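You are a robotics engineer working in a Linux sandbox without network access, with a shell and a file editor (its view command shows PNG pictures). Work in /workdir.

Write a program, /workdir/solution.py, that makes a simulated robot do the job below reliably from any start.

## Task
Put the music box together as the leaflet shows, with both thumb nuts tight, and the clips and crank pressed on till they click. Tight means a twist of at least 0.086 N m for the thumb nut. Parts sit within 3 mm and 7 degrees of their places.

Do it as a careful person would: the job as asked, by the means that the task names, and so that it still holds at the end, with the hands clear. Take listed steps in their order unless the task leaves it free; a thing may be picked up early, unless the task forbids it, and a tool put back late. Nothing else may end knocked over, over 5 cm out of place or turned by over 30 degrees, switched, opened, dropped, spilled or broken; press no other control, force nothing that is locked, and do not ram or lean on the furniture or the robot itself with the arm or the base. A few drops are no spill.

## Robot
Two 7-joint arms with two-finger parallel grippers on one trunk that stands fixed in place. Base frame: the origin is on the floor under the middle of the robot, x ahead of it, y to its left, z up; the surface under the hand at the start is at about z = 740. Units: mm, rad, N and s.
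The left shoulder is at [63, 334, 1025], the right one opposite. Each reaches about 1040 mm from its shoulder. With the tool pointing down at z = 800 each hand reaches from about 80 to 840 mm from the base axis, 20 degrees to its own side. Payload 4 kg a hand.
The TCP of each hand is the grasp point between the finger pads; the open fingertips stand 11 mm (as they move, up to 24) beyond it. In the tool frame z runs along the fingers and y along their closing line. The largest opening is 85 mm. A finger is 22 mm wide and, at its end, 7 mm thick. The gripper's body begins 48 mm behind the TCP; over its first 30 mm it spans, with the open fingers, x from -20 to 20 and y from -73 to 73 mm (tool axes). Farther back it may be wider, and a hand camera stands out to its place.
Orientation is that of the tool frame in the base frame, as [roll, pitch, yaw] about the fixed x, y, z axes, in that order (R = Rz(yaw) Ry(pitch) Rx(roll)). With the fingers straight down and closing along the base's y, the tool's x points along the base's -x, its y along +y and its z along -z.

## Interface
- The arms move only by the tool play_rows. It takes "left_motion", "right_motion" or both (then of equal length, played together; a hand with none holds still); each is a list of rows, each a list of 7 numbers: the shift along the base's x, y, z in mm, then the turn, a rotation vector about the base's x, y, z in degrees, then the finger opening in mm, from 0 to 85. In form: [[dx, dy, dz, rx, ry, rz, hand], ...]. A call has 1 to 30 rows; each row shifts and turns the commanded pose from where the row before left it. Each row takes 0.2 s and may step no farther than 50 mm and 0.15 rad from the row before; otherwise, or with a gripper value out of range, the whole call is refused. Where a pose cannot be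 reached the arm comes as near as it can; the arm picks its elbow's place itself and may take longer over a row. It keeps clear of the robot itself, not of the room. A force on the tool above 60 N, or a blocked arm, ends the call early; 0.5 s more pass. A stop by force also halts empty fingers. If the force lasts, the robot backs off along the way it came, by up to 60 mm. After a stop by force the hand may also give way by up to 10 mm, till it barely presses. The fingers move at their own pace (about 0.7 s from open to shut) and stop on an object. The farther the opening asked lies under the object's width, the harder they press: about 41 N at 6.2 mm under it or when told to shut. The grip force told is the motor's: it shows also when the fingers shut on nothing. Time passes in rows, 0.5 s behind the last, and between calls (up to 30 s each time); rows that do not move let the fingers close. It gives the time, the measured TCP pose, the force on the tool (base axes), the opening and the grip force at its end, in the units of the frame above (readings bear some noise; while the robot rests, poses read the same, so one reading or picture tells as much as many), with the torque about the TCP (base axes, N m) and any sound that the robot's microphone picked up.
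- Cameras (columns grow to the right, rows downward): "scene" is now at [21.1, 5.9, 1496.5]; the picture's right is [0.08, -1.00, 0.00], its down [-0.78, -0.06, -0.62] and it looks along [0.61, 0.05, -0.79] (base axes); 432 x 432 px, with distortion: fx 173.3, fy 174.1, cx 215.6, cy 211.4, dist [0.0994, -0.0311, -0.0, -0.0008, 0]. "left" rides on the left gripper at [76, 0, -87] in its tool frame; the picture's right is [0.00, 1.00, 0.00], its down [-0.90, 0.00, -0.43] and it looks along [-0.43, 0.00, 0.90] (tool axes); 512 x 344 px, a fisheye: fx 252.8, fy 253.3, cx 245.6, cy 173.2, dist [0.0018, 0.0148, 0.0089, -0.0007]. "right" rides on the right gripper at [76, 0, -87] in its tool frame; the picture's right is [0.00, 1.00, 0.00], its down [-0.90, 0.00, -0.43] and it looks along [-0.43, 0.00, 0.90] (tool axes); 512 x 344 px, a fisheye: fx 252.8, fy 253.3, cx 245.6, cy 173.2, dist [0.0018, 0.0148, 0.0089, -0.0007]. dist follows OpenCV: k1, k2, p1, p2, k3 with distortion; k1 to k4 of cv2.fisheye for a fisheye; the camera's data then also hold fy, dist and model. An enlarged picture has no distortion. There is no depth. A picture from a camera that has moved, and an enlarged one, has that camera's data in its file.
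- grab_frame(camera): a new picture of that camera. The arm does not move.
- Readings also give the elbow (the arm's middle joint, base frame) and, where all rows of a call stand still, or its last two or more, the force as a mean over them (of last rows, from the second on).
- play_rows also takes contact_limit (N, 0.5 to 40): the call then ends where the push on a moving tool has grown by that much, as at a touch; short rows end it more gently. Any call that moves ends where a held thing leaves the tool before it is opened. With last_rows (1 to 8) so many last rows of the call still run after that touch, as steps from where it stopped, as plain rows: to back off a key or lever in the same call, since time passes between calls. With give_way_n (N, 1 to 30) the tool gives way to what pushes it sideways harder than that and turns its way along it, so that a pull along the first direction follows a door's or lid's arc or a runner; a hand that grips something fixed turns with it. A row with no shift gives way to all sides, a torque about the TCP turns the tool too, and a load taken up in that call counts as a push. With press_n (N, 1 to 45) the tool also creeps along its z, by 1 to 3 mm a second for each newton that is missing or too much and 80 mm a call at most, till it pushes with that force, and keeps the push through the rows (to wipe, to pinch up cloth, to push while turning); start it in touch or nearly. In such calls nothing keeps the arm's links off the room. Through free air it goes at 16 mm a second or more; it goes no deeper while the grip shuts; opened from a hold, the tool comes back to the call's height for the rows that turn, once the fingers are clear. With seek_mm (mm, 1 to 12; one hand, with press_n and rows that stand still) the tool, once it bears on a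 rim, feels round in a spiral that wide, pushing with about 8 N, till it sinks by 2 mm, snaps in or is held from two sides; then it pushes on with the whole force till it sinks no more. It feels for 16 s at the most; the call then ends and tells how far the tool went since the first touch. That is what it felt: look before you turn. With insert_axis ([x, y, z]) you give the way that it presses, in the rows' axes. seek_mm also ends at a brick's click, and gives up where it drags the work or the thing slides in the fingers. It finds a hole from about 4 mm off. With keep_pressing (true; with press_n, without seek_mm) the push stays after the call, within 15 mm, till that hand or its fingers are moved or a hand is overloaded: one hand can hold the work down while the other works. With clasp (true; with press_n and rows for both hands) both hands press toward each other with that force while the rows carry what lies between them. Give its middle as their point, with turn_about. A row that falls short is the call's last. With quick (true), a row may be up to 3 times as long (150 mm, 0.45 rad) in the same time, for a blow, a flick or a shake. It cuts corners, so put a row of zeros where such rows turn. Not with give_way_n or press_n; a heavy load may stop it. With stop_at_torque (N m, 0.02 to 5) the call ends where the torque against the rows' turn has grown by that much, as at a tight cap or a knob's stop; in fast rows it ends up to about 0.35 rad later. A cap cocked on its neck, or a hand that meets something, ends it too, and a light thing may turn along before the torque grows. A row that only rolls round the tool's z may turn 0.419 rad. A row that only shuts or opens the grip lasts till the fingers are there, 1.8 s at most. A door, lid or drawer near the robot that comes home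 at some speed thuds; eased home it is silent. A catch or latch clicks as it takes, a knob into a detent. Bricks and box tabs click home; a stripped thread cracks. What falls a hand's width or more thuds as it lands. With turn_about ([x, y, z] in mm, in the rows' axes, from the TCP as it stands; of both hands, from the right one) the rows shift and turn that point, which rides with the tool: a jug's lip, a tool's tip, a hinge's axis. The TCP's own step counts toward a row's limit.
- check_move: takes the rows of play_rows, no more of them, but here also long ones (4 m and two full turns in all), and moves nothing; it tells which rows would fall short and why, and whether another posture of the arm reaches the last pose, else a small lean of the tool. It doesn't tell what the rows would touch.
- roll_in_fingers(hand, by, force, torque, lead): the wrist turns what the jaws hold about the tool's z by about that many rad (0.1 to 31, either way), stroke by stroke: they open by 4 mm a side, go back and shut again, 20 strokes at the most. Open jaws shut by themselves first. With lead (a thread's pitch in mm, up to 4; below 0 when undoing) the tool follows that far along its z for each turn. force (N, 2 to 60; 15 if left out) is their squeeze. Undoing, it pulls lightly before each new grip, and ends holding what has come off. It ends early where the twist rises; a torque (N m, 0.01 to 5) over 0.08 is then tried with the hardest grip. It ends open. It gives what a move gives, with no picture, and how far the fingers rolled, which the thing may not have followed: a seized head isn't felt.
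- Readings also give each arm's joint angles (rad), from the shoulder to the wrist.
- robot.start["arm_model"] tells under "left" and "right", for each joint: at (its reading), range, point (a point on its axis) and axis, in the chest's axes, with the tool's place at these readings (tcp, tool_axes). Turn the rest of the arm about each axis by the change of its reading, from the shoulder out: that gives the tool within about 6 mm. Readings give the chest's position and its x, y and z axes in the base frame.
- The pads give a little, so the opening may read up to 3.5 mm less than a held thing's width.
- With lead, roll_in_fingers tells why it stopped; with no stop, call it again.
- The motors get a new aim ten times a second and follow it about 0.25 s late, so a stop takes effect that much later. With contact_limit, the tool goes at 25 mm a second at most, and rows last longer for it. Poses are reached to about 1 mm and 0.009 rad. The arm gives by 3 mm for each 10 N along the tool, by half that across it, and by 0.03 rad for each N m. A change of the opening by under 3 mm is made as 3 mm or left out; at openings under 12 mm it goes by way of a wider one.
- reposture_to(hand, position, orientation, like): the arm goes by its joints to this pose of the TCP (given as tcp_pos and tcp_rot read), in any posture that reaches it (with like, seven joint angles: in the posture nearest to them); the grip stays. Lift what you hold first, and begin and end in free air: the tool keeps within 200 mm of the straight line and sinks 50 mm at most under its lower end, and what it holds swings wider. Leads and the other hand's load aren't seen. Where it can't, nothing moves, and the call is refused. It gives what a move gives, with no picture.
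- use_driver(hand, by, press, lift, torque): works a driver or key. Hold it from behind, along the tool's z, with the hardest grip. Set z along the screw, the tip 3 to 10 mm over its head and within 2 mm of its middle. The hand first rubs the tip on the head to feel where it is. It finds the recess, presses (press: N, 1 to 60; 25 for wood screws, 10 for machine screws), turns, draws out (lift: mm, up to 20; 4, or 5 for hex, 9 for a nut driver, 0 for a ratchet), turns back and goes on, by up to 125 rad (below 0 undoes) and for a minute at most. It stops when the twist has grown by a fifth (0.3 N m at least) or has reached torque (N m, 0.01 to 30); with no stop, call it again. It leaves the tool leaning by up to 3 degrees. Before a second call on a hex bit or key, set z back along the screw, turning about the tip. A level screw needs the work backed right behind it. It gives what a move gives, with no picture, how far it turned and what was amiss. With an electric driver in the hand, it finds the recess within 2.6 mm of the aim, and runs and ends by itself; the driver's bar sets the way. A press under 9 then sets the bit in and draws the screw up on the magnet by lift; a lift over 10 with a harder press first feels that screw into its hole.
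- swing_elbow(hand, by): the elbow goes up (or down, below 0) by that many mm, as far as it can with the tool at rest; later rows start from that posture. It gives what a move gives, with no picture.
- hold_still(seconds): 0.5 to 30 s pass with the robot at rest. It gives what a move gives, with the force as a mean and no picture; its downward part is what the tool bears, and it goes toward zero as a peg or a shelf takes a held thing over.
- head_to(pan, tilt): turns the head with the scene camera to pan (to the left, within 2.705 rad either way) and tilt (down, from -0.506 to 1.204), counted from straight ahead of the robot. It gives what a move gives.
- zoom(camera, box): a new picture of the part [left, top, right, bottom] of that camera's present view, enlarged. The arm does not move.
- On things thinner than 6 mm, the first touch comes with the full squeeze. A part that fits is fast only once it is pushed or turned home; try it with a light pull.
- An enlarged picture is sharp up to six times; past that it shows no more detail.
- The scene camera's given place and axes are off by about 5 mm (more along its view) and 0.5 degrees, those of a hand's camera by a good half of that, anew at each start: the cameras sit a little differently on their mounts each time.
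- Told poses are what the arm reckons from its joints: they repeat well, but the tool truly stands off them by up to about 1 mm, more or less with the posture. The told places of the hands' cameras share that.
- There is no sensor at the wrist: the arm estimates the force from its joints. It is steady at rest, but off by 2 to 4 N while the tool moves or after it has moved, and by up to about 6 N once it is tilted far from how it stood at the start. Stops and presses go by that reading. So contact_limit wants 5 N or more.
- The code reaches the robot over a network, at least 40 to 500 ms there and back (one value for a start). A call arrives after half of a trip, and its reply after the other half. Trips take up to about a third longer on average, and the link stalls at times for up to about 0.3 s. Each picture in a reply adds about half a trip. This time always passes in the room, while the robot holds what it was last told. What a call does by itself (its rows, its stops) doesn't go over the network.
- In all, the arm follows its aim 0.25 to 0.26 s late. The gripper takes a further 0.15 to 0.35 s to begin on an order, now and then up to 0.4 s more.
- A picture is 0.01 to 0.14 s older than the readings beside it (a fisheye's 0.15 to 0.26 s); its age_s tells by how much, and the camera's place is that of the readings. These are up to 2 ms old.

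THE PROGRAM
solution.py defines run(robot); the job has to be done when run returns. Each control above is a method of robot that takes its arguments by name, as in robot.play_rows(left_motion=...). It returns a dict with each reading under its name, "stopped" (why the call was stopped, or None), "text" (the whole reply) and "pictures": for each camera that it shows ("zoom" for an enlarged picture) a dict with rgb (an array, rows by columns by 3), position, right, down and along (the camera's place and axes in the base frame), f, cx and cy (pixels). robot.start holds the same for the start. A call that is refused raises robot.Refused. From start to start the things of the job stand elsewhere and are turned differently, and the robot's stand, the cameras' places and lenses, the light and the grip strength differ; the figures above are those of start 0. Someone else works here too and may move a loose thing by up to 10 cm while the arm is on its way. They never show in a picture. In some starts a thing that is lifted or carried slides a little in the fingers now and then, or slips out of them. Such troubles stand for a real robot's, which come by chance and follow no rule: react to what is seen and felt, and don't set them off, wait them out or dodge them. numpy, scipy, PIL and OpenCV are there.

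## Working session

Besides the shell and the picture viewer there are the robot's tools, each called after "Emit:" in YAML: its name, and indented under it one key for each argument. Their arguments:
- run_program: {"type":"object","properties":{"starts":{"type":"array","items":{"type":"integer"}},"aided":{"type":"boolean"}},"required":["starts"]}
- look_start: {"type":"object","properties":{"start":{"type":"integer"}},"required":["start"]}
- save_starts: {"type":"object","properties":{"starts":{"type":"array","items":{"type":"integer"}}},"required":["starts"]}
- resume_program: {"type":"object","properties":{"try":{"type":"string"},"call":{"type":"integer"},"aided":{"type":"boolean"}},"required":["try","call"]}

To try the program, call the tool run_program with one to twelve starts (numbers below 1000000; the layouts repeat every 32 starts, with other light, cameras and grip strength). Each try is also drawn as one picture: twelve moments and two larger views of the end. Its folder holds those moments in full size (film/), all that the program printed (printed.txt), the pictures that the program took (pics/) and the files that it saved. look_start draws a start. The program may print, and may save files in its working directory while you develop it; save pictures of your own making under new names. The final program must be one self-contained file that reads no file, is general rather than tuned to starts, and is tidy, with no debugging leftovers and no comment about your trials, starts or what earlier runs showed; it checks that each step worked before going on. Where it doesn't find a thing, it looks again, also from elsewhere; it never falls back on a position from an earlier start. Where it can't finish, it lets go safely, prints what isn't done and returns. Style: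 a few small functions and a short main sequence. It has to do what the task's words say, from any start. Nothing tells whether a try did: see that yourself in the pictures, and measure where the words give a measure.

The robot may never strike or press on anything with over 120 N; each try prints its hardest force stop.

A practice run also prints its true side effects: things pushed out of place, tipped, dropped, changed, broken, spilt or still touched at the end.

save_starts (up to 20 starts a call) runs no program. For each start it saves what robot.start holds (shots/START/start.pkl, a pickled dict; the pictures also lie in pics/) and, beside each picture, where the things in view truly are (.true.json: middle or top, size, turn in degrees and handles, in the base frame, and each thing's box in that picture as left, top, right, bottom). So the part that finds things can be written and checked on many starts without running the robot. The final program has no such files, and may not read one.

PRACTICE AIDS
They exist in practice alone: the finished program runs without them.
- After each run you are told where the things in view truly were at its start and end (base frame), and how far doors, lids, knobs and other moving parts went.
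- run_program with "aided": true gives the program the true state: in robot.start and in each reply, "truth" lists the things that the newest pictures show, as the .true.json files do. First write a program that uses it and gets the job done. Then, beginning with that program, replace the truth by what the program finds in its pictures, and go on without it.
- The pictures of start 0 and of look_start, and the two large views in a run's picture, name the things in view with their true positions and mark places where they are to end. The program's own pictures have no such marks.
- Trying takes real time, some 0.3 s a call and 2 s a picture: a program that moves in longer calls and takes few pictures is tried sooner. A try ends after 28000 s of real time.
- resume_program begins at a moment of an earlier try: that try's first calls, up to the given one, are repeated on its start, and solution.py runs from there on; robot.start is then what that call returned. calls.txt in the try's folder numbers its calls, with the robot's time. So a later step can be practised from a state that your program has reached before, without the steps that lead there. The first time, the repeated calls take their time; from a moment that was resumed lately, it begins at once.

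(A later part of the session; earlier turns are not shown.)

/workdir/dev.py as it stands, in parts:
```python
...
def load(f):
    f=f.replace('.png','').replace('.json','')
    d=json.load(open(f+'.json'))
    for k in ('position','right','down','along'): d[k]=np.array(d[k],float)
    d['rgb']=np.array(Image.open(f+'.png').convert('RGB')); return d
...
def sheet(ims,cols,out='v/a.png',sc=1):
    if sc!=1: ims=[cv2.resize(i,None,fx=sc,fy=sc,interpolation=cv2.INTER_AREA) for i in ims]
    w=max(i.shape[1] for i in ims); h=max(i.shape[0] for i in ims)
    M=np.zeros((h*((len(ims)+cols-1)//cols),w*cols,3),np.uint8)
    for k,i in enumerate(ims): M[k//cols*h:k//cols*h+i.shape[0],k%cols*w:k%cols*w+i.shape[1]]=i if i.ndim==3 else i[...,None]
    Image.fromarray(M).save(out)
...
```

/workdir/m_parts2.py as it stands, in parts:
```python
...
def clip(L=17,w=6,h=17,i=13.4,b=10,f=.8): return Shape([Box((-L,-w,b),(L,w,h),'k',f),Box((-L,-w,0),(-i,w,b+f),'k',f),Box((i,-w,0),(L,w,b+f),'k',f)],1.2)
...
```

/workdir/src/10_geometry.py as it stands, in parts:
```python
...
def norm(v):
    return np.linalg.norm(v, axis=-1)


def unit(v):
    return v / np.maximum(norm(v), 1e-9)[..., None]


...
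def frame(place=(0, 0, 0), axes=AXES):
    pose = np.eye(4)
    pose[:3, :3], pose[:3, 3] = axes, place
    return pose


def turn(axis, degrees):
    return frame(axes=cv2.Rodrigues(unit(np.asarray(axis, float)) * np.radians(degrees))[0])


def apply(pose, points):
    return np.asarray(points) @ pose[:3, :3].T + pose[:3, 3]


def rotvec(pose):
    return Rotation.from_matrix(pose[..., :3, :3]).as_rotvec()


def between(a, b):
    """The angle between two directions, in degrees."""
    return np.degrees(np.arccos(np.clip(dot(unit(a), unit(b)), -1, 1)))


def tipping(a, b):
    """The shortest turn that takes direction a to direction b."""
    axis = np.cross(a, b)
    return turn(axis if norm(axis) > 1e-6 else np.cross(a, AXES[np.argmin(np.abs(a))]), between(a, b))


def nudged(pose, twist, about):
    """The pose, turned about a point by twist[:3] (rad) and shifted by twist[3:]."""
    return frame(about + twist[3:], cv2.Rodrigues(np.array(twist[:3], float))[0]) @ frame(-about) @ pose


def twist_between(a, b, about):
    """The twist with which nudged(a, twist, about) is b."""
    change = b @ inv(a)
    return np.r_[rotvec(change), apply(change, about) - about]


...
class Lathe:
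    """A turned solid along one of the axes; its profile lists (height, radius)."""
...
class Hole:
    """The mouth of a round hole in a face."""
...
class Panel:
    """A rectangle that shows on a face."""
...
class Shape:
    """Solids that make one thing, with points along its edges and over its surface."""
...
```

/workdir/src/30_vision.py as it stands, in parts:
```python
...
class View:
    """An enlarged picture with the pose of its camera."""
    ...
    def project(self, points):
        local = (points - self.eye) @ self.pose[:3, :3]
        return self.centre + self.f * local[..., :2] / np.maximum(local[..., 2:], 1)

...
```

```bash
cd /workdir; cat > src/20_parts.py <<'E'
# ---------------------------------------------------------------- the kit (x to the back, y to the left, z up)

TABLE_Z = 740.0
MAT_Z = TABLE_Z + 8
POSTS = (18, 50), (18, -62)
STUDS = (-34, 16), (-34, -32)
BUSH = -26, 69


def rod(origin, axis, low, high, radius, colour, bevel=0.0):
    ends = [(low, radius - bevel), (low + bevel, radius), (high - bevel, radius), (high, radius - bevel)]
    return Lathe(origin, axis, ends if bevel else ends[1:3], colour)


def mirrored(low, high, axis, *rest):
    """A box and its mirror image."""
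    flip = 1 - 2 * AXES[axis]
    return [Box(low, high, *rest), Box(np.minimum(flip * low, flip * high), np.maximum(flip * low, flip * high), *rest)]


def radial(axis, count=24):
    return [(turn(AXES[axis], 360 * i / count))[:3, (axis + 1) % 3] for i in range(count)]


def spins(axis, count):
    return [turn(axis, 360 * i / count) for i in range(count)]


@dataclass(eq=False)
class Kind:
    """One kind of part."""
    name: str
    shape: Shape
    colour: str     # the colour it is first spotted by
    twins: list     # the turns that leave it looking the same
    ups: list       # its directions that may point up when it lies still
    pinches: list   # the ways to take it: middle, closing lines, width
    grasps: object = None


O = 0, 0, 0
CASE = Shape([
    Box((-68, -105, 3), (68, 105, 39), 'walnut', 3), Box((-49.9, -85, 37), (49.9, 85, 45.9), 'steel', 0.8),
    Panel((-68, -27.6, 8.4), (-68, 27.6, 32), -X), Panel((-68.3, -94.3, 14.5), (-68.3, -38, 27.3), -X),
    Lathe((*BUSH, 0), 2, [(45.9, 7.85), (62, 7)], 'steel'), Hole((*BUSH, 62), Z, 2.55),
    *(Lathe((*stud, 0), 2, [(45.9, 2.87), (81.2, 2.87), (82, 2.1)], 'steel') for stud in STUDS),
    *(Box((x + a, y - 3.9, 45.9), (x + b, y + 3.9, top), 'steel', 0.5)
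      for x, y in POSTS for a, b, top in ((-13, -3.3, 76), (-3.3, 3.3, 67), (3.3, 12.8, 76)))], 3)
CYLINDER = Kind('pin cylinder', Shape([
    rod(O, 1, -119, 63.5, 2.8, 'steel'), rod(O, 1, -51.6, 51.6, 5.1, 'steel'),
    rod(O, 1, -43, 41.5, 15.9, 'brass'), rod(O, 1, 41.5, 45.7, 17.3, 'brass')], 2.5),
    'brass', spins(Y, 24), [Z], [((0, y, 0), radial(1), 32) for y in (0, -20, 20)])
CLIP = Kind('bearing clip', Shape([
    Box((-16.7, -6, 7.5), (16.7, 6, 17), 'black', 1), *mirrored((13.2, -6, 0), (16.7, 6, 9), 0, 'black', 0.8)], 1.2),
    'black', spins(Z, 2), [Y, Z, -Z, X], [((0, 0, 9), [X, -X], 33.5), ((0, 0, 12), [Y, -Y], 12)])
FLYWHEEL = Kind('flywheel', Shape([
    Lathe(O, 2, [(0, 1.6), (0.6, 2.2), (24, 2.2)], 'steel'), rod(O, 2, 24, 36, 11, 'red', 1), rod(O, 2, 36, 38, 3, 'red')], 1.2),
    'red', spins(Z, 24), [Z, unit(X + 0.37 * Z), X, -Z], [((0, 0, 30), radial(2), 22)])
BLOCK = Kind('comb block', Shape([
    Box((-11, -35, 0), (11, 35, 20), 'copper', 0.6),
    *(Hole((0, y, z), side, 3.4) for y in (-24, 24) for z, side in ((0, -Z), (20, Z)))], 2),
    'copper', spins(Z, 2), [Z, X, Y], [((0, 0, 10), [X, -X], 22), ((0, 0, 10), [Y, -Y], 70)])
COMB = Kind('steel comb', Shape([
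    Box((-11, -35, 0), (10.8, 35, 6), 'steel', 0.5), Box((10.8, -33.7, 3.2), (33.3, 33.7, 5), 'steel'),
    *(Hole((0, y, z), side, 3.45) for y in (-24, 24) for z, side in ((0, -Z), (6, Z)))], 2),
    'steel', spins(Z, 1), [Z, -Z], [((0, 0, 3), [Y, -Y], 70)])
NUT = Kind('thumb nut', Shape([
    rod(O, 2, 0, 15, 11.15, 'brass', 1.7), Hole((0, 0, 15), Z, 3.28), Hole(O, -Z, 3.28)], 1.2),
    'brass', spins(Z, 24), [Z, X], [((0, 0, 7.5), radial(2), 22)])
DRAWER = Kind('trinket drawer', Shape([
    Box((0, -27, 0), (66, 27, 3), 'pine', 1), *mirrored((0, 24, 3), (66, 27, 22), 1, 'pine', 1),
    Box((63, -24, 3), (66, 24, 22), 'pine', 1), Box((-6, -30.8, -2), (0, 30.8, 26), 'copper', 1.5),
    Lathe((0, 0, 12), 0, [(-18.2, 4.4), (-16.8, 5.9), (-14.2, 5.9), (-12.2, 3), (-6, 3)], 'brass')], 2.5),
    'copper', spins(Z, 1), [Z, -Z, Y, -Y], [((x, 0, 11), [Y, -Y], 54) for x in (18, 34, 50)])
CRANK = Kind('crank', Shape([
    rod(O, 2, 0, 17.2, 8, 'brass'), Hole(O, -Z, 3.3), Box((0, -4.6, 12.7), (30.3, 4.6, 16.4), 'brass', 0.6),
    Lathe((26, 0, 0), 2, [(16.4, 4), (19.3, 6.4), (36.3, 6.4), (39.1, 4)], 'black')], 1.2),
    'brass', spins(Z, 1), [unit(Z - 0.57 * X), Y, -Y, unit(X + 0.2 * Z), -unit(X + 0.1 * Z), -unit(Z - 0.9 * X)],
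    [((0, 0, 8), radial(2), 16), ((26, 0, 28), radial(2), 13)])
COVER = Kind('clear cover', Shape([
    Box((-54, -89, 0), (54, 89, 61.5), 'glass'),
    Lathe(O, 2, [(61.5, 8.5), (63.5, 5.4), (69.8, 5.4), (72.8, 8.6), (80.4, 8.6), (82, 7.1)], 'brass')], 3),
    'brass', spins(Z, 1), [Z], [((0, 0, 76.5), radial(2), 17.4)])


# ---------------------------------------------------------------- the gripper (tool axes)

OPEN = 85.0


def tip_of(gap):
    """How far the fingertips stand beyond the TCP."""
    return np.sqrt(57.15 ** 2 - (gap / 2 - 5.2) ** 2) - 32.3


def pads(gap):
    half, tip = gap / 2, tip_of(gap)
    return Shape([*mirrored((-10.85, half, tip - 37.2), (10.85, half + 6.6, tip - 12), 1, 'black'),
                  *mirrored((-10.85, half, tip - 17), (10.85, half + 6.6, tip), 1, 'black', (0, 5, 0))], 1)


def finger_solids(gap):
    half, tip = gap / 2, tip_of(gap)
    sizes = ((11, 0, 7.5, 38, 0), (7.5, 7, 15, 45, 5), (15, 1, 22, 55, 38), (15, 1, 34, 65, 44),
             (20, 0, max(34, 52 - half), 80, 56), (20, 0, max(34, 68 - half), 120, 72))
    return [box for x, inner, outer, back, front in sizes
            for box in mirrored((-x, half + inner, tip - back), (x, half + outer, tip - front), 1, 'black')]


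BODY = Shape([Box((-20, -42, -100), (20, 42, -48), 'black'), Box((-56, -20, -122), (-20, 20, -85), 'black'),
              Box((38, -15, -130), (103, 15, -85), 'black'), Box((38, -45, -175), (85, 45, -138), 'black'),
              rod(O, 2, -220, -100, 39, 'black'), rod(O, 2, -370, -220, 58, 'black')], 14)


E
cat > src/40_arms.py <<'E'
# ---------------------------------------------------------------- arms

class Trouble(Exception):
    """A step did not work out."""


def angle_about(axis, a, b):
    return np.arctan2(dot(axis, np.cross(a, b)), dot(a, b))


def beyond(value, easy, limit):
    """A cost that is 0 up to an easy value, grows to 1 at a limit and is endless past it."""
    share = np.maximum((value - easy) / (limit - easy), 0)
    return np.where(share > 1, np.inf, share ** 2)


class Link:
    """The robot, with its latest readings."""

    def __init__(self, robot):
        self.robot, self.readings = robot, dict(robot.start)

    def call(self, name, **arguments):
        try:
            reply = getattr(self.robot, name)(**arguments)
        except self.robot.Refused as refusal:
            raise Trouble(f'{name} was refused: {refusal}') from None
        self.readings.update(reply)
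        return reply


class Arm:
    def __init__(self, link, side):
        self.link, self.side, self.gap = link, side, OPEN
        model = link.readings['arm_model'][side]
        points, axes = np.array(model['point']), np.array(model['axis'])
        limbs = np.diff([*points[1::2], model['tcp']], axis=0)
        self.shoulder = points[1] + link.readings['chest position']
        self.lengths = norm(limbs)
        self.signs = np.ones(7)
        self.signs[::2] = np.sign(dot(axes[::2], np.array([Z, *limbs])))
        self.lens = link.readings['pictures'][side]
        self.told_mount = self.mount = inv(self.pose) @ View(self.lens).pose
        self.outward = np.sign(self.shoulder[1])
        self.home = frame((330, 560 * self.outward, TABLE_Z + 300)) @ turn(X, 180)

    def read(self, name):
        return self.link.readings[f'{self.side}_{name}']

    @property
    def pose(self):
        return frame(self.read('tcp_pos'), Rotation.from_euler('xyz', self.read('tcp_rot')).as_matrix())

    def posture(self, tools):
        """Near enough the joint angles for tool poses, with the elbow up; and where the wrist then is."""
        upper, fore, hand = self.lengths
        along = tools[..., :3, 2]
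        wrist = tools[..., :3, 3] - hand * along - self.shoulder
        span, toward = norm(wrist)[..., None], unit(wrist)
        ahead = np.clip((upper ** 2 - fore ** 2 + span ** 2) / (2 * span * upper), -0.9999, 0.9999)
        first = ahead * toward + np.sqrt(1 - ahead ** 2) * unit(Z - toward[..., 2:] * toward)
        second = unit(wrist - upper * first)
        hinges = np.cross(Z, first), np.cross(first, second), np.cross(second, along)
        joints = [angle_about(Z, Y, hinges[0]), np.radians(between(Z, first)),
                  angle_about(first, *hinges[:2]), np.radians(between(first, second)),
                  angle_about(second, *hinges[1:]), np.radians(between(second, along)),
                  angle_about(along, hinges[2], -tools[..., :3, 1])]
        return np.stack(joints, -1) * self.signs, wrist + self.shoulder

    def strain(self, tools):
        """How awkward tool poses are for this arm; endless where they are out of its reach."""
        joints, wrist = self.posture(tools)
        joints, span, full = np.abs(joints), norm(wrist - self.shoulder), self.lengths[:2].sum()
        return (2 * beyond(span, full - 70, full - 3) + beyond(span, 360, 275) + beyond(wrist[..., 0], 300, 190)
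                + beyond(joints[..., 4], 1.3, 2.5) + beyond(joints[..., 5], 1.6, 1.96) + beyond(joints[..., 5], 0.7, 0.2)
                + beyond(joints[..., 6], 1.8, 2.8) + beyond(-self.outward * wrist[..., 1], 0, 320))

    def play(self, rows, **options):
        for start in range(0, len(rows), 30):
            reply = self.link.call('play_rows', **{f'{self.side}_motion': rows[start:start + 30]}, **options)
            if reply['stopped']:
                break
        return reply

    def rows(self, poses, pace):
        rows = []
        for a, b in zip(poses, poses[1:]):
            twist = twist_between(a, b, a[:3, 3])
            count = int(max(norm(twist[3:]) / pace, norm(twist[:3]) / 0.145)) + 1
            rows += [np.r_[twist[3:] / count, np.degrees(twist[:3]) / count, self.gap].tolist()] * count
        return rows

    def still(self, count):
        return [[0.0] * 6 + [float(self.gap)]] * count

    def glide(self, *poses, pace=35):
        """Goes through poses in straight lines, through free air."""
        reply = self.play(self.rows([self.pose, *poses], pace) + self.still(2))
        if reply['stopped']:
            raise Trouble(f'the {self.side} arm was stopped: {reply["stopped"]}')

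    def swing(self, tool):
        """Goes to a pose by the joints, and ends with the elbow up."""
        self.link.call('reposture_to', hand=self.side, position=tool[:3, 3].tolist(), like=self.posture(tool)[0].tolist(),
                       orientation=Rotation.from_matrix(tool[:3, :3]).as_euler('xyz').tolist())

    def is_at(self, tool, within=3):
        twist = twist_between(self.pose, tool, tool[:3, 3])
        return max(norm(twist[3:]), np.degrees(norm(twist[:3]))) < within

    def way(self, start, end):
        """Poses in a straight line, turning the way round that the wrist allows."""
        lean = tipping(start[:3, 2], end[:3, 2])
        roll = np.degrees(angle_about(end[:3, 2], (lean @ start)[:3, 0], end[:3, 0]))
        ways = []
        for angle in (roll, roll - np.copysign(360, roll)):
            count = int(max(norm(end[:3, 3] - start[:3, 3]) / 34, np.hypot(angle, between(start[:3, 2], end[:3, 2])) / 8)) + 1
            twist = np.r_[rotvec(lean), end[:3, 3] - start[:3, 3]]
            poses = [nudged(start, share * twist, start[:3, 3]) @ turn(Z, share * angle) for share in np.linspace(0, 1, count + 1)]
            last_joint = np.unwrap(self.posture(np.array(poses))[0][:, 6])
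            ways.append((abs(self.read('joint angles')[6] + last_joint[-1] - last_joint[0]), poses))
        return min(ways, key=lambda way: way[0])[1]

    def set_gap(self, gap):
        self.gap = float(np.clip(gap, 0, OPEN))
        self.play(self.still(3))

    def picture(self, point, radius):
        """An enlarged picture of a ball of space."""
        x, y, z = apply(inv(self.pose @ self.mount), point)
        size = np.array(self.lens['rgb'].shape[1::-1])
        centre = (self.lens['cx'], self.lens['cy']) + self.lens['f'] * np.arctan2(np.hypot(x, y), z) * unit(np.array([x, y]))
        half = np.clip(self.lens['f'] * np.arctan(radius / np.linalg.norm([x, y, z])), 42, 150)
        centre = np.clip(centre, half, size - half)
        reply = self.link.call('zoom', camera=self.side, box=np.r_[centre - half, centre + half].round().astype(int).tolist())
        view = View(reply['pictures']['zoom'], inv(self.told_mount) @ self.mount)
        view.tool = view.pose @ inv(self.mount)
        view.screens = [(Shape(finger_solids(self.read('finger_gap'))), view.tool, 0.7)]
        return view

    def calibrate(self):
        """Finds how the camera truly sits, from where it sees the open fingers."""
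        view = self.picture(self.pose[:3, 3], 66)
        view.screens = [(Shape(mirrored((-12, 50, -60), (9, 70, 6), 1, 'black')), view.tool, 0)]
        shape, reaches = pads(self.read('finger_gap')), (4, 3, 2, 2, 1, 1, 0.5, 0.5)
        guesses = (view.tool @ frame(3 * np.array(shift)) for shift in (O, *AXES, *-AXES))
        tool, score = max((fit(shape, guess, [view], reaches, (0.3, 0.3, 0.3, 5, 5, 5)) for guess in guesses), key=lambda f: f[1])
        if score > 0.55:
            self.mount = inv(tool) @ view.pose
        return score > 0.55


E
cat > build.py <<'E'
import glob,sys
src=''.join(open(f).read() for f in sorted(glob.glob('/workdir/src/*.py'))).rstrip()+'\n'
for extra in sys.argv[1:]: src+='\n\n'+open(extra).read()
open('/workdir/solution.py','w').write(src); compile(src,'s','exec'); print(src.count('\n'),'lines')
E
cat > x_collect.py <<'E'
import pickle
def cams(target,dist,leans):
    out=[]
    for lean in leans:
        for az in range(0,360,45) if lean else (0,):
            for roll in range(0,360,20):
                out.append(frame(target)@turn(Z,az)@turn(Y,lean)@turn(Z,roll)@turn(X,180)@frame((0,0,-dist))@turn(X,-8))
    return np.array(out)
def run(robot):
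    L=Link(robot); arms=[Arm(L,s) for s in ('left','right')]
    T={(t['name'],tuple(t['centre'])):t for t in robot.start['truth']}
    D={'views':[],'start':robot.start}
    def save(tag,v): D['views'].append((tag,dict(pose=v.pose,f=v.f,centre=v.centre,rgb=v.rgb.astype(np.uint8),tool=getattr(v,'tool',None))))
    for a in arms:
        print(a.calibrate(), twist_between(a.told_mount,a.mount,a.mount[:3,3]).round(4))
        a.swing(a.home); print(a.read('joint angles'),a.posture(a.home)[0].round(2))
    b=[t for t in T.values() if 'board' in t['name']][0]; B=frame((*b['centre'][:2],MAT_Z))@turn(Z,b['yaw']+90)
    L.call('head_to',pan=0.0,tilt=0.85)
    r=L.call('grab_frame',camera='scene'); p=r['pictures']['scene']; D['scene']=p
    T.update({(t['name'],tuple(t['centre'])):t for t in r['truth']})
    c=np.array([p['cx'],p['cy']]); h=p['f']*0.72
    save('wide',View(L.call('zoom',camera='scene',box=np.r_[c-h,c+h].astype(int).tolist())['pictures']['zoom']))
    c=View(p).project(apply(B,(170,0,40))); h=p['f']*0.33
    r=L.call('zoom',camera='scene',box=np.r_[c-h,c+h].astype(int).tolist()); save('mid',View(r['pictures']['zoom']))
    T.update({(t['name'],tuple(t['centre'])):t for t in r['truth']})
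    def goto(a,target,dist,leans):
        tools=cams(target,dist,leans)@inv(a.mount)
        pts=np.einsum('nij,pj->npi',(inv(B)@tools)[:,:3,:3],BODY.cloud)+(inv(B)@tools)[:,None,:3,3]
        bad=((pts[...,0]>185+0.3*pts[...,2])&(pts[...,2]<290)).any(1)
        cost=a.strain(tools)+100*bad+between((tools@a.mount)[:,:3,3]-target,Z)/30
        a.swing(tools[np.argmin(cost)]); print(a.side,cost.min().round(2),a.read('joint angles'),a.posture(a.pose)[0].round(2),L.readings['t'])
    rad={'pin cylinder':110,'comb block':50,'steel comb':52,'flywheel':35,'trinket drawer':65,'clear cover':125,'bearing clip':35,'thumb nut':35,'crank':40}
    for a,ys in zip(arms,((300,0),(-300,))):
        for y in ys:
            P=apply(B,(0,y,0)); goto(a,P,380,(0,12,24)); a.play(a.still(2)); save('over',a.picture(P,235))
        for t in list(T.values()):
            if t['name'] in rad and (t['centre'][1]>0)==(a.side=='left'):
                P=np.array(t['centre']); goto(a,P,300 if rad[t['name']]>100 else 235,(20,30)); mid=a.pose
                for s in (-42,42):
                    a.glide(mid@frame((0,s,0))); save((t['name'],tuple(t['centre'])),a.picture(P,rad[t['name']]))
        a.swing(a.home)
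    D['truth']=list(T.values())
    pickle.dump(D,open('data.pkl','wb'))
E
python3 build.py x_collect.py; time python3 -c "import solution"
```

```text
675 lines
real	0m0.979s
user	0m0.839s
sys	0m0.165s
```

Emit:
run_program:
  starts: [0,5,6]
  aided: true

```text
start 0: the program ran to its end; ended at 132 s after 74 calls; force stops 0; side effects: none; picture: runs/007_start0/film.png
truly, at the start (base frame, mm): pin cylinder middle [675.0, 388.0, 772.0], turned 5.0 degrees; comb block middle [500.0, 132.0, 758.0], turned 115.0 degrees; steel comb middle [500.0, 282.0, 759.0], turned -85.0 degrees; flywheel middle [460.0, -65.0, 767.0], turned -6.0 degrees; trinket drawer middle [503.0, -315.0, 764.0], turned -47.0 degrees; clear cover middle [715.0, -190.0, 789.0], turned 52.0 degrees; bearing clip middle [758.0, 312.0, 746.0], turned 167.0 degrees; bearing clip middle [499.0, 397.0, 754.0], turned 124.0 degrees; thumb nut middle [523.0, 479.0, 755.0], turned 147.0 degrees; thumb nut middle [426.0, 167.0, 752.0], turned -135.0 degrees; crank middle [581.0, -188.0, 763.0], turned 55.0 degrees; music box work board middle [600.0, 79.0, 758.0], turned -85.0 degrees; music box case middle [645.0, 83.0, 789.0], turned -85.0 degrees
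truly, at the end (base frame, mm): pin cylinder middle [675.0, 388.0, 772.0], turned 5.0 degrees; comb block middle [500.0, 132.0, 758.0], turned 115.0 degrees; steel comb middle [500.0, 282.0, 759.0], turned -85.0 degrees; flywheel middle [460.0, -65.0, 767.0], turned -6.0 degrees; trinket drawer middle [503.0, -315.0, 764.0], turned -47.0 degrees; clear cover middle [715.0, -190.0, 789.0], turned 52.0 degrees; bearing clip middle [758.0, 312.0, 746.0], turned 167.0 degrees; bearing clip middle [499.0, 397.0, 754.0], turned 124.0 degrees; thumb nut middle [523.0, 479.0, 755.0], turned 147.0 degrees; thumb nut middle [426.0, 167.0, 752.0], turned -135.0 degrees; crank middle [581.0, -188.0, 763.0], turned 55.0 degrees
True [ 5.0000e-04 -2.2000e-03 -2.3000e-03  1.7078e+00 -1.2061e+00 -2.7766e+00]
[-0.661, 0.129, 0.058, 1.74, -0.009, 1.272, 0.724] [-0.7   0.12  0.    1.75 -0.    1.27  0.7 ]
True [-4.0000e-04 -1.2000e-03  1.1000e-03 -3.2706e+00 -7.0370e-01  4.4930e-01]
[-0.679, 0.127, 0.04, 1.742, -0.01, 1.271, 0.726] [-0.7   0.12  0.    1.75  0.    1.27  0.7 ]
left 0.0 [-0.389, 0.485, -0.033, 1.354, -0.298, 1.318, 1.665] [-0.36  0.47 -0.    1.37 -0.32  1.31  1.67] 22.2
left 0.0 [0.187, 0.749, -0.033, 0.883, -0.279, 1.557, 1.724] [ 0.21  0.74 -0.    0.9  -0.3   1.55  1.73] 26.0
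left 0.67 [-0.565, 0.939, -0.017, 0.913, -0.59, 1.515, 1.679] [-0.55  0.92  0.    0.94 -0.6   1.5   1.69] 30.3
left 0.67 [0.082, 0.836, -0.028, 1.244, -0.326, 1.388, 1.531] [ 0.11  0.83  0.    1.26 -0.35  1.38  1.54] 36.6
left 0.67 [-0.161, 0.843, 0.002, 1.223, -0.253, 1.471, 1.758] [-0.15  0.83 -0.    1.24 -0.26  1.46  1.75] 42.0
left 0.67 [-0.349, 0.979, -0.005, 1.089, -0.665, 1.119, 1.314] [-0.34  0.97  0.    1.11 -0.68  1.11  1.32] 48.0
left 0.67 [0.15, 0.845, 0.056, 1.239, 0.229, 1.44, -1.691] [ 0.13  0.84  0.    1.25  0.26  1.44 -1.73] 61.3
left 0.67 [-0.01, 0.888, 0.014, 1.14, 0.304, 1.463, -1.58] [-0.01  0.88 -0.    1.15  0.31  1.46 -1.6 ] 67.0
left 0.67 [0.019, 0.695, -0.037, 1.567, -0.319, 1.234, 1.628] [ 0.05  0.69  0.    1.58 -0.34  1.23  1.64] 81.6
right 0.0 [-0.047, 0.656, 0.003, 1.04, -0.312, 1.47, 1.66] [-0.04  0.65 -0.    1.06 -0.31  1.46  1.65] 92.4
right 0.67 [0.216, 0.764, -0.026, 1.346, -0.372, 1.318, 1.431] [ 0.24  0.76 -0.    1.36 -0.39  1.31  1.44] 95.4
right 0.67 [-0.197, 0.855, 0.014, 1.164, -0.239, 1.525, 1.791] [-0.2   0.85 -0.    1.18 -0.23  1.51  1.78] 101.8
right 0.67 [0.641, 0.585, 0.047, 1.543, 0.745, 0.866, -1.29] [ 0.63  0.58 -0.    1.54  0.78  0.89 -1.32] 116.0
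right 0.67 [-0.054, 0.634, -0.021, 1.566, -0.436, 0.965, 0.677] [-0.03  0.63  0.    1.58 -0.45  0.96  0.68] 126.2

start 5: the program ran to its end; ended at 132 s after 74 calls; force stops 0; side effects: none; picture: runs/007_start5/film.png
truly, at the start (base frame, mm): pin cylinder middle [639.0, 376.0, 772.0], turned 0.0 degrees; comb block middle [381.0, 75.0, 758.0], turned -165.0 degrees; steel comb middle [456.0, 284.0, 759.0], turned -90.0 degrees; flywheel middle [710.0, 167.0, 759.0], turned 126.0 degrees; trinket drawer middle [457.0, -299.0, 767.0], turned 100.0 degrees; clear cover middle [615.0, -297.0, 789.0], turned 115.0 degrees; bearing clip middle [564.0, 201.0, 754.0], turned -79.0 degrees; bearing clip middle [405.0, 219.0, 754.0], turned -153.0 degrees; thumb nut middle [552.0, 387.0, 755.0], turned 85.0 degrees; thumb nut middle [486.0, 354.0, 755.0], turned -109.0 degrees; crank middle [447.0, -201.0, 767.0], turned -90.0 degrees; music box case middle [585.0, 75.0, 789.0], turned -90.0 degrees; music box work board middle [540.0, 75.0, 758.0], turned -90.0 degrees
truly, at the end (base frame, mm): pin cylinder middle [639.0, 376.0, 772.0], turned 0.0 degrees; comb block middle [381.0, 75.0, 758.0], turned -165.0 degrees; steel comb middle [456.0, 284.0, 759.0], turned -90.0 degrees; flywheel middle [710.0, 167.0, 759.0], turned 126.0 degrees; trinket drawer middle [457.0, -299.0, 767.0], turned 100.0 degrees; clear cover middle [615.0, -297.0, 789.0], turned 115.0 degrees; bearing clip middle [564.0, 201.0, 754.0], turned -79.0 degrees; bearing clip middle [405.0, 219.0, 754.0], turned -153.0 degrees; thumb nut middle [552.0, 387.0, 755.0], turned 85.0 degrees; thumb nut middle [486.0, 354.0, 755.0], turned -109.0 degrees; crank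 middle [447.0, -201.0, 767.0], turned -90.0 degrees
True [-4.6000e-03  1.3000e-03  4.3000e-03 -1.5106e+00 -1.6807e+00 -4.1989e+00]
[-0.686, 0.129, 0.024, 1.738, 0.0, 1.274, 0.709] [-0.72  0.12 -0.    1.75 -0.    1.27  0.72]
True [ 1.4000e-03 -5.0000e-04 -1.9000e-03 -3.0716e+00 -1.0939e+00  4.0179e+00]
[-0.67, 0.126, 0.049, 1.744, -0.01, 1.271, 0.717] [-0.7   0.12  0.    1.76  0.    1.27  0.7 ]
left 0.0 [-0.417, 0.401, -0.047, 1.485, -0.3, 1.267, 1.679] [-0.39  0.39  0.    1.5  -0.32  1.27  1.7 ] 20.2
left 0.0 [0.236, 0.583, 0.002, 1.187, -0.305, 1.414, 1.735] [ 0.23  0.57  0.    1.21 -0.3   1.4   1.74] 24.1
left 0.67 [-0.024, 0.82, 0.023, 0.867, 0.044, 1.503, -0.134] [-0.04  0.81 -0.    0.9   0.06  1.49 -0.14] 31.7
left 0.67 [0.225, 0.621, -0.037, 1.689, -0.4, 1.117, 1.484] [ 0.25  0.61  0.    1.71 -0.42  1.11  1.51] 41.2
left 0.67 [-0.173, 0.75, -0.002, 1.421, -0.248, 1.37, 1.78] [-0.17  0.74  0.    1.44 -0.25  1.36  1.79] 46.9
left 0.67 [-0.176, 0.888, -0.035, 1.279, -0.716, 1.028, 1.566] [-0.16  0.88  0.    1.3  -0.75  1.03  1.59] 52.9
left 0.67 [-0.016, 0.977, -0.005, 0.948, -0.297, 1.56, 1.581] [-0.02  0.96  0.    0.98 -0.3   1.55  1.59] 59.3
left 0.67 [-0.079, 0.644, -0.031, 1.662, -0.29, 1.204, 1.716] [-0.06  0.63  0.    1.68 -0.31  1.2   1.74] 65.2
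left 0.67 [0.134, 0.979, 0.031, 0.946, 0.239, 1.6, -1.672] [ 0.12  0.97 -0.    0.98  0.26  1.58 -1.69] 79.6
left 0.67 [0.218, 0.834, 0.049, 1.26, 0.206, 1.45, -1.765] [ 0.19  0.82 -0.    1.28  0.24  1.44 -1.79] 85.6
right 0.0 [-0.087, 0.44, -0.028, 1.398, -0.3, 1.333, 1.707] [-0.06  0.43 -0.    1.41 -0.31  1.33  1.71] 101.0
right 0.67 [-0.199, 0.745, -0.002, 1.372, -0.239, 1.424, 1.796] [-0.19  0.74  0.    1.39 -0.24  1.41  1.79] 104.2
right 0.67 [0.105, 0.747, 0.035, 0.929, 0.023, 1.518, -0.248] [ 0.1   0.74 -0.    0.95  0.05  1.51 -0.27] 114.6
right 0.67 [-0.028, 0.71, -0.012, 1.449, -0.304, 1.351, 1.653] [-0.01  0.7  -0.    1.46 -0.31  1.34  1.65] 124.5

start 6: the program ran to its end; ended at 145 s after 74 calls; force stops 0; side effects: none; picture: runs/007_start6/film.png
truly, at the start (base frame, mm): pin cylinder middle [703.0, 346.0, 772.0], turned 0.0 degrees; comb block middle [546.0, 358.0, 758.0], turned -130.0 degrees; steel comb middle [520.0, 254.0, 759.0], turned -90.0 degrees; flywheel middle [429.0, 51.0, 759.0], turned -4.0 degrees; trinket drawer middle [748.0, -302.0, 761.0], turned 164.0 degrees; clear cover middle [638.0, -323.0, 789.0], turned 89.0 degrees; bearing clip middle [465.0, 327.0, 754.0], turned 111.0 degrees; bearing clip middle [716.0, 208.0, 754.0], turned -131.0 degrees; thumb nut middle [527.0, 168.0, 755.0], turned 13.0 degrees; thumb nut middle [519.0, 447.0, 755.0], turned 126.0 degrees; crank middle [474.0, -237.0, 763.0], turned -41.0 degrees; music box case middle [649.0, 44.0, 789.0], turned -90.0 degrees; music box work board middle [604.0, 44.0, 758.0], turned -90.0 degrees
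truly, at the end (base frame, mm): pin cylinder middle [703.0, 346.0, 772.0], turned 0.0 degrees; comb block middle [546.0, 358.0, 758.0], turned -130.0 degrees; steel comb middle [520.0, 254.0, 759.0], turned -90.0 degrees; flywheel middle [429.0, 51.0, 759.0], turned -4.0 degrees; trinket drawer middle [748.0, -302.0, 761.0], turned 164.0 degrees; clear cover middle [638.0, -323.0, 789.0], turned 89.0 degrees; bearing clip middle [465.0, 327.0, 754.0], turned 111.0 degrees; bearing clip middle [716.0, 208.0, 754.0], turned -131.0 degrees; thumb nut middle [527.0, 168.0, 755.0], turned 13.0 degrees; thumb nut middle [519.0, 447.0, 755.0], turned 126.0 degrees; crank middle [474.0, -237.0, 763.0], turned -41.0 degrees
False [-0. -0. -0.  0.  0.  0.]
[-0.74, 0.129, -0.033, 1.74, 0.003, 1.272, 0.705] [-0.69  0.13  0.    1.74 -0.    1.27  0.69]
True [-4.8000e-03  9.0000e-04  3.3000e-03  1.2194e+00 -1.5530e+00 -1.8763e+00]
[-0.665, 0.129, 0.051, 1.738, -0.007, 1.274, 0.719] [-0.7   0.12 -0.    1.75  0.    1.27  0.7 ]
left 0.0 [-0.307, 0.527, -0.037, 1.272, -0.293, 1.33, 1.566] [-0.27  0.53 -0.    1.27 -0.31  1.33  1.57] 19.4
left 0.0 [0.269, 0.646, 0.017, 1.063, -0.316, 1.367, 1.372] [ 0.27  0.66 -0.    1.04 -0.3   1.37  1.35] 23.7
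left 0.67 [-0.454, 0.815, 0.028, 1.122, -0.637, 1.3, 1.337] [-0.46  0.82  0.    1.12 -0.62  1.29  1.32] 28.2
left 0.67 [-0.11, 0.6, -0.003, 1.534, -0.054, 1.056, 0.305] [-0.1   0.61 -0.    1.53 -0.06  1.06  0.29] 36.5
left 0.67 [0.089, 0.55, -0.023, 1.628, -0.054, 1.002, 0.091] [ 0.12  0.55  0.    1.62 -0.07  1.01  0.09] 42.2
left 0.67 [0.244, 0.838, -0.028, 1.29, -0.377, 1.4, 1.737] [ 0.27  0.84  0.    1.27 -0.4   1.41  1.74] 52.6
left 0.67 [-0.262, 0.684, -0.016, 1.504, -0.22, 1.267, 1.52] [-0.24  0.69  0.    1.5  -0.23  1.27  1.52] 59.2
left 0.67 [-0.063, 0.939, 0.012, 0.97, -0.407, 1.248, 0.595] [-0.06  0.95  0.    0.96 -0.39  1.25  0.58] 67.2
left 0.67 [0.276, 0.599, 0.003, 1.546, -0.077, 1.026, -0.066] [ 0.28  0.61  0.    1.53 -0.07  1.03 -0.08] 74.3
left 0.67 [-0.295, 0.588, 0.002, 1.569, -0.045, 1.045, 0.487] [-0.28  0.59 -0.    1.57 -0.05  1.05  0.47] 81.6
right 0.0 [-0.115, 0.611, 0.016, 1.133, -0.314, 1.452, 1.749] [-0.11  0.61 -0.    1.14 -0.31  1.44  1.73] 92.1
right 0.67 [0.431, 0.972, 0.047, 1.033, 0.593, 1.189, -1.299] [ 0.42  0.97 -0.    1.03  0.63  1.21 -1.33] 103.5
right 0.67 [-0.485, 0.408, 0.007, 1.899, -0.911, 0.805, 1.74] [-0.48  0.4  -0.    1.91 -0.91  0.79  1.73] 117.8
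right 0.67 [0.429, 0.744, 0.031, 1.349, 0.155, 1.375, -1.623] [ 0.42  0.75  0.    1.34  0.17  1.38 -1.65] 132.8
```

```bash
cd /workdir
mkdir -p data; for s in 0 5 6; do cp runs/007_start$s/data.pkl data/$s.pkl; done
cat > dd.py <<'E'
from dv import *
import pickle
def mkview(d):
    v=View.__new__(View); v.pose=d['pose']; v.f=d['f']; v.centre=d['centre']; v.rgb=d['rgb'].astype(np.float32); v.size=np.array(v.rgb.shape[1::-1]); v.slopes={}; v.tool=d['tool']
    v.screens=[] if v.tool is None else [(Shape(finger_solids(d.get('gap',85))),v.tool,.7)]
    return v
def data(s):
    D=pickle.load(open(f'/workdir/data/{s}.pkl','rb')); D['views']=[(t,mkview(d)) for t,d in D['views']]; return D
E
python3 - <<'E'
from dd import *
ims=[]
for s in (5,6):
    D=data(s); ims+=[v.rgb.astype(np.uint8) for t,v in D['views'] if t in('wide','mid','over')]
    print([t for t in D['truth'] if 'leaf' in t['name']])
sheet(ims,5,sc=.72)
E
```

```text
[]
[]
```

View /workdir/v/a.png

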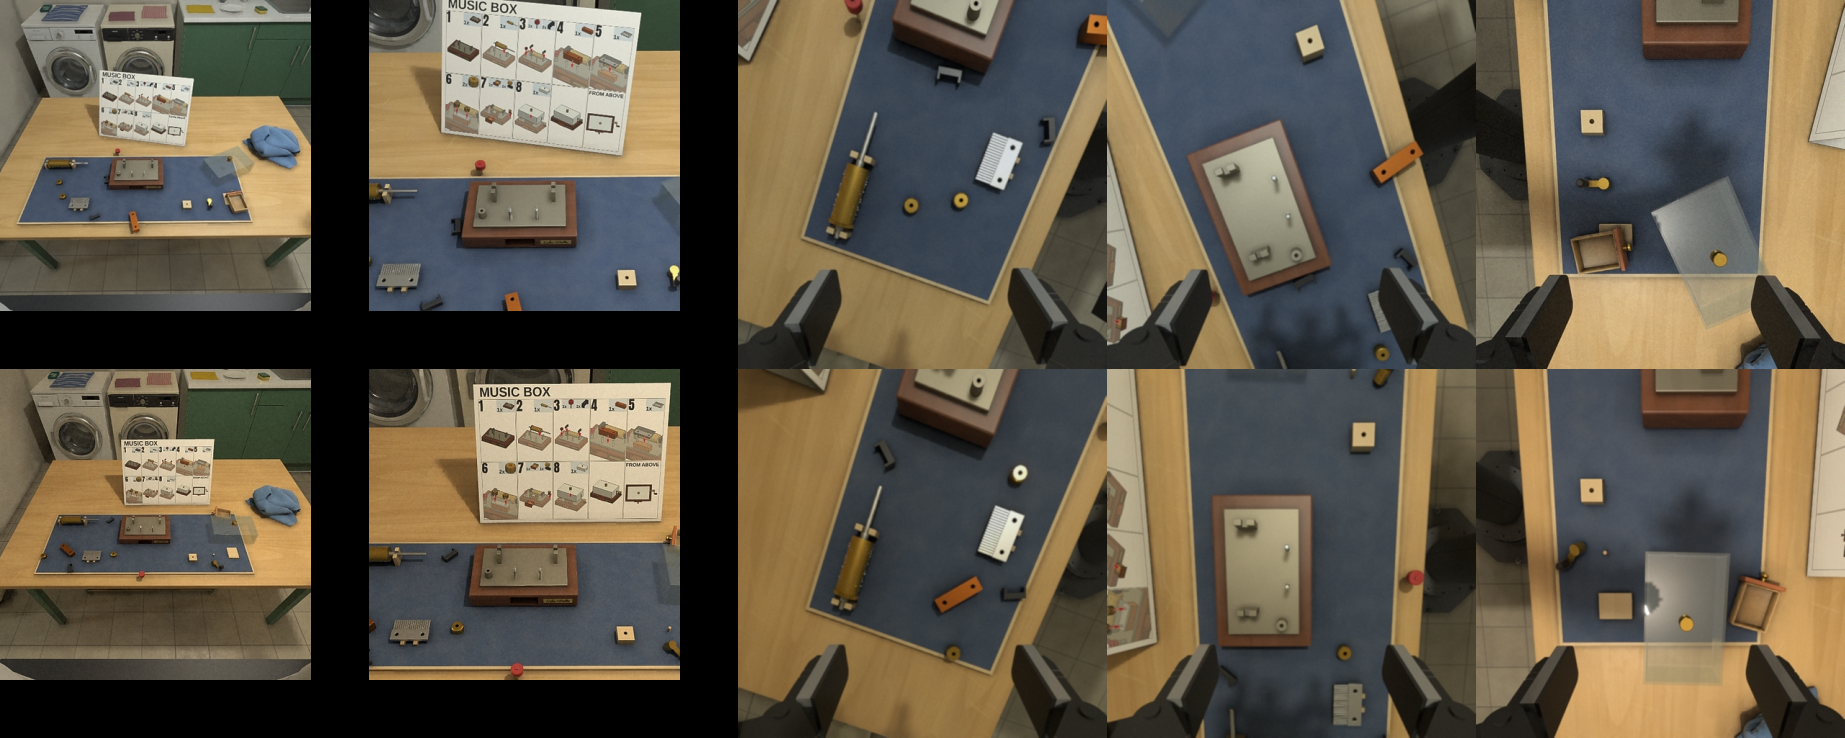

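```bash
cd /workdir; python3 - <<'E'
s=open('x_collect.py').read()
s=s.replace("        print(a.calibrate(), twist_between(a.told_mount,a.mount,a.mount[:3,3]).round(4))\n","")
s=s.replace("; print(a.read('joint angles'),a.posture(a.home)[0].round(2))","")
s=s.replace("; print(a.side,cost.min().round(2),a.read('joint angles'),a.posture(a.pose)[0].round(2),L.readings['t'])","")
s=s.replace("a.play(a.still(2)); save('over',a.picture(P,235))","""a.play(a.still(2))
            if y:
                pic=a.picture; got=[]
                a.picture=lambda *k:(got.append(pic(*k)),got[-1])[1]
                print(a.calibrate(),end=' '); a.picture=pic; save('cal',got[0])
            save('over',a.picture(P,235))""")
s=s.replace("    def goto(","""    for y in (300,0,-300):
        c=View(p).project(apply(B,(0,y,10))); h=p['f']*0.21
        r=L.call('zoom',camera='scene',box=np.r_[c-h,c+h].astype(int).tolist()); save('head',View(r['pictures']['zoom']))
        T.update({(t['name'],tuple(t['centre'])):t for t in r['truth']})
    def goto(""")
open('x_collect.py','w').write(s)
E
python3 build.py x_collect.py
```

```text
683 lines
```

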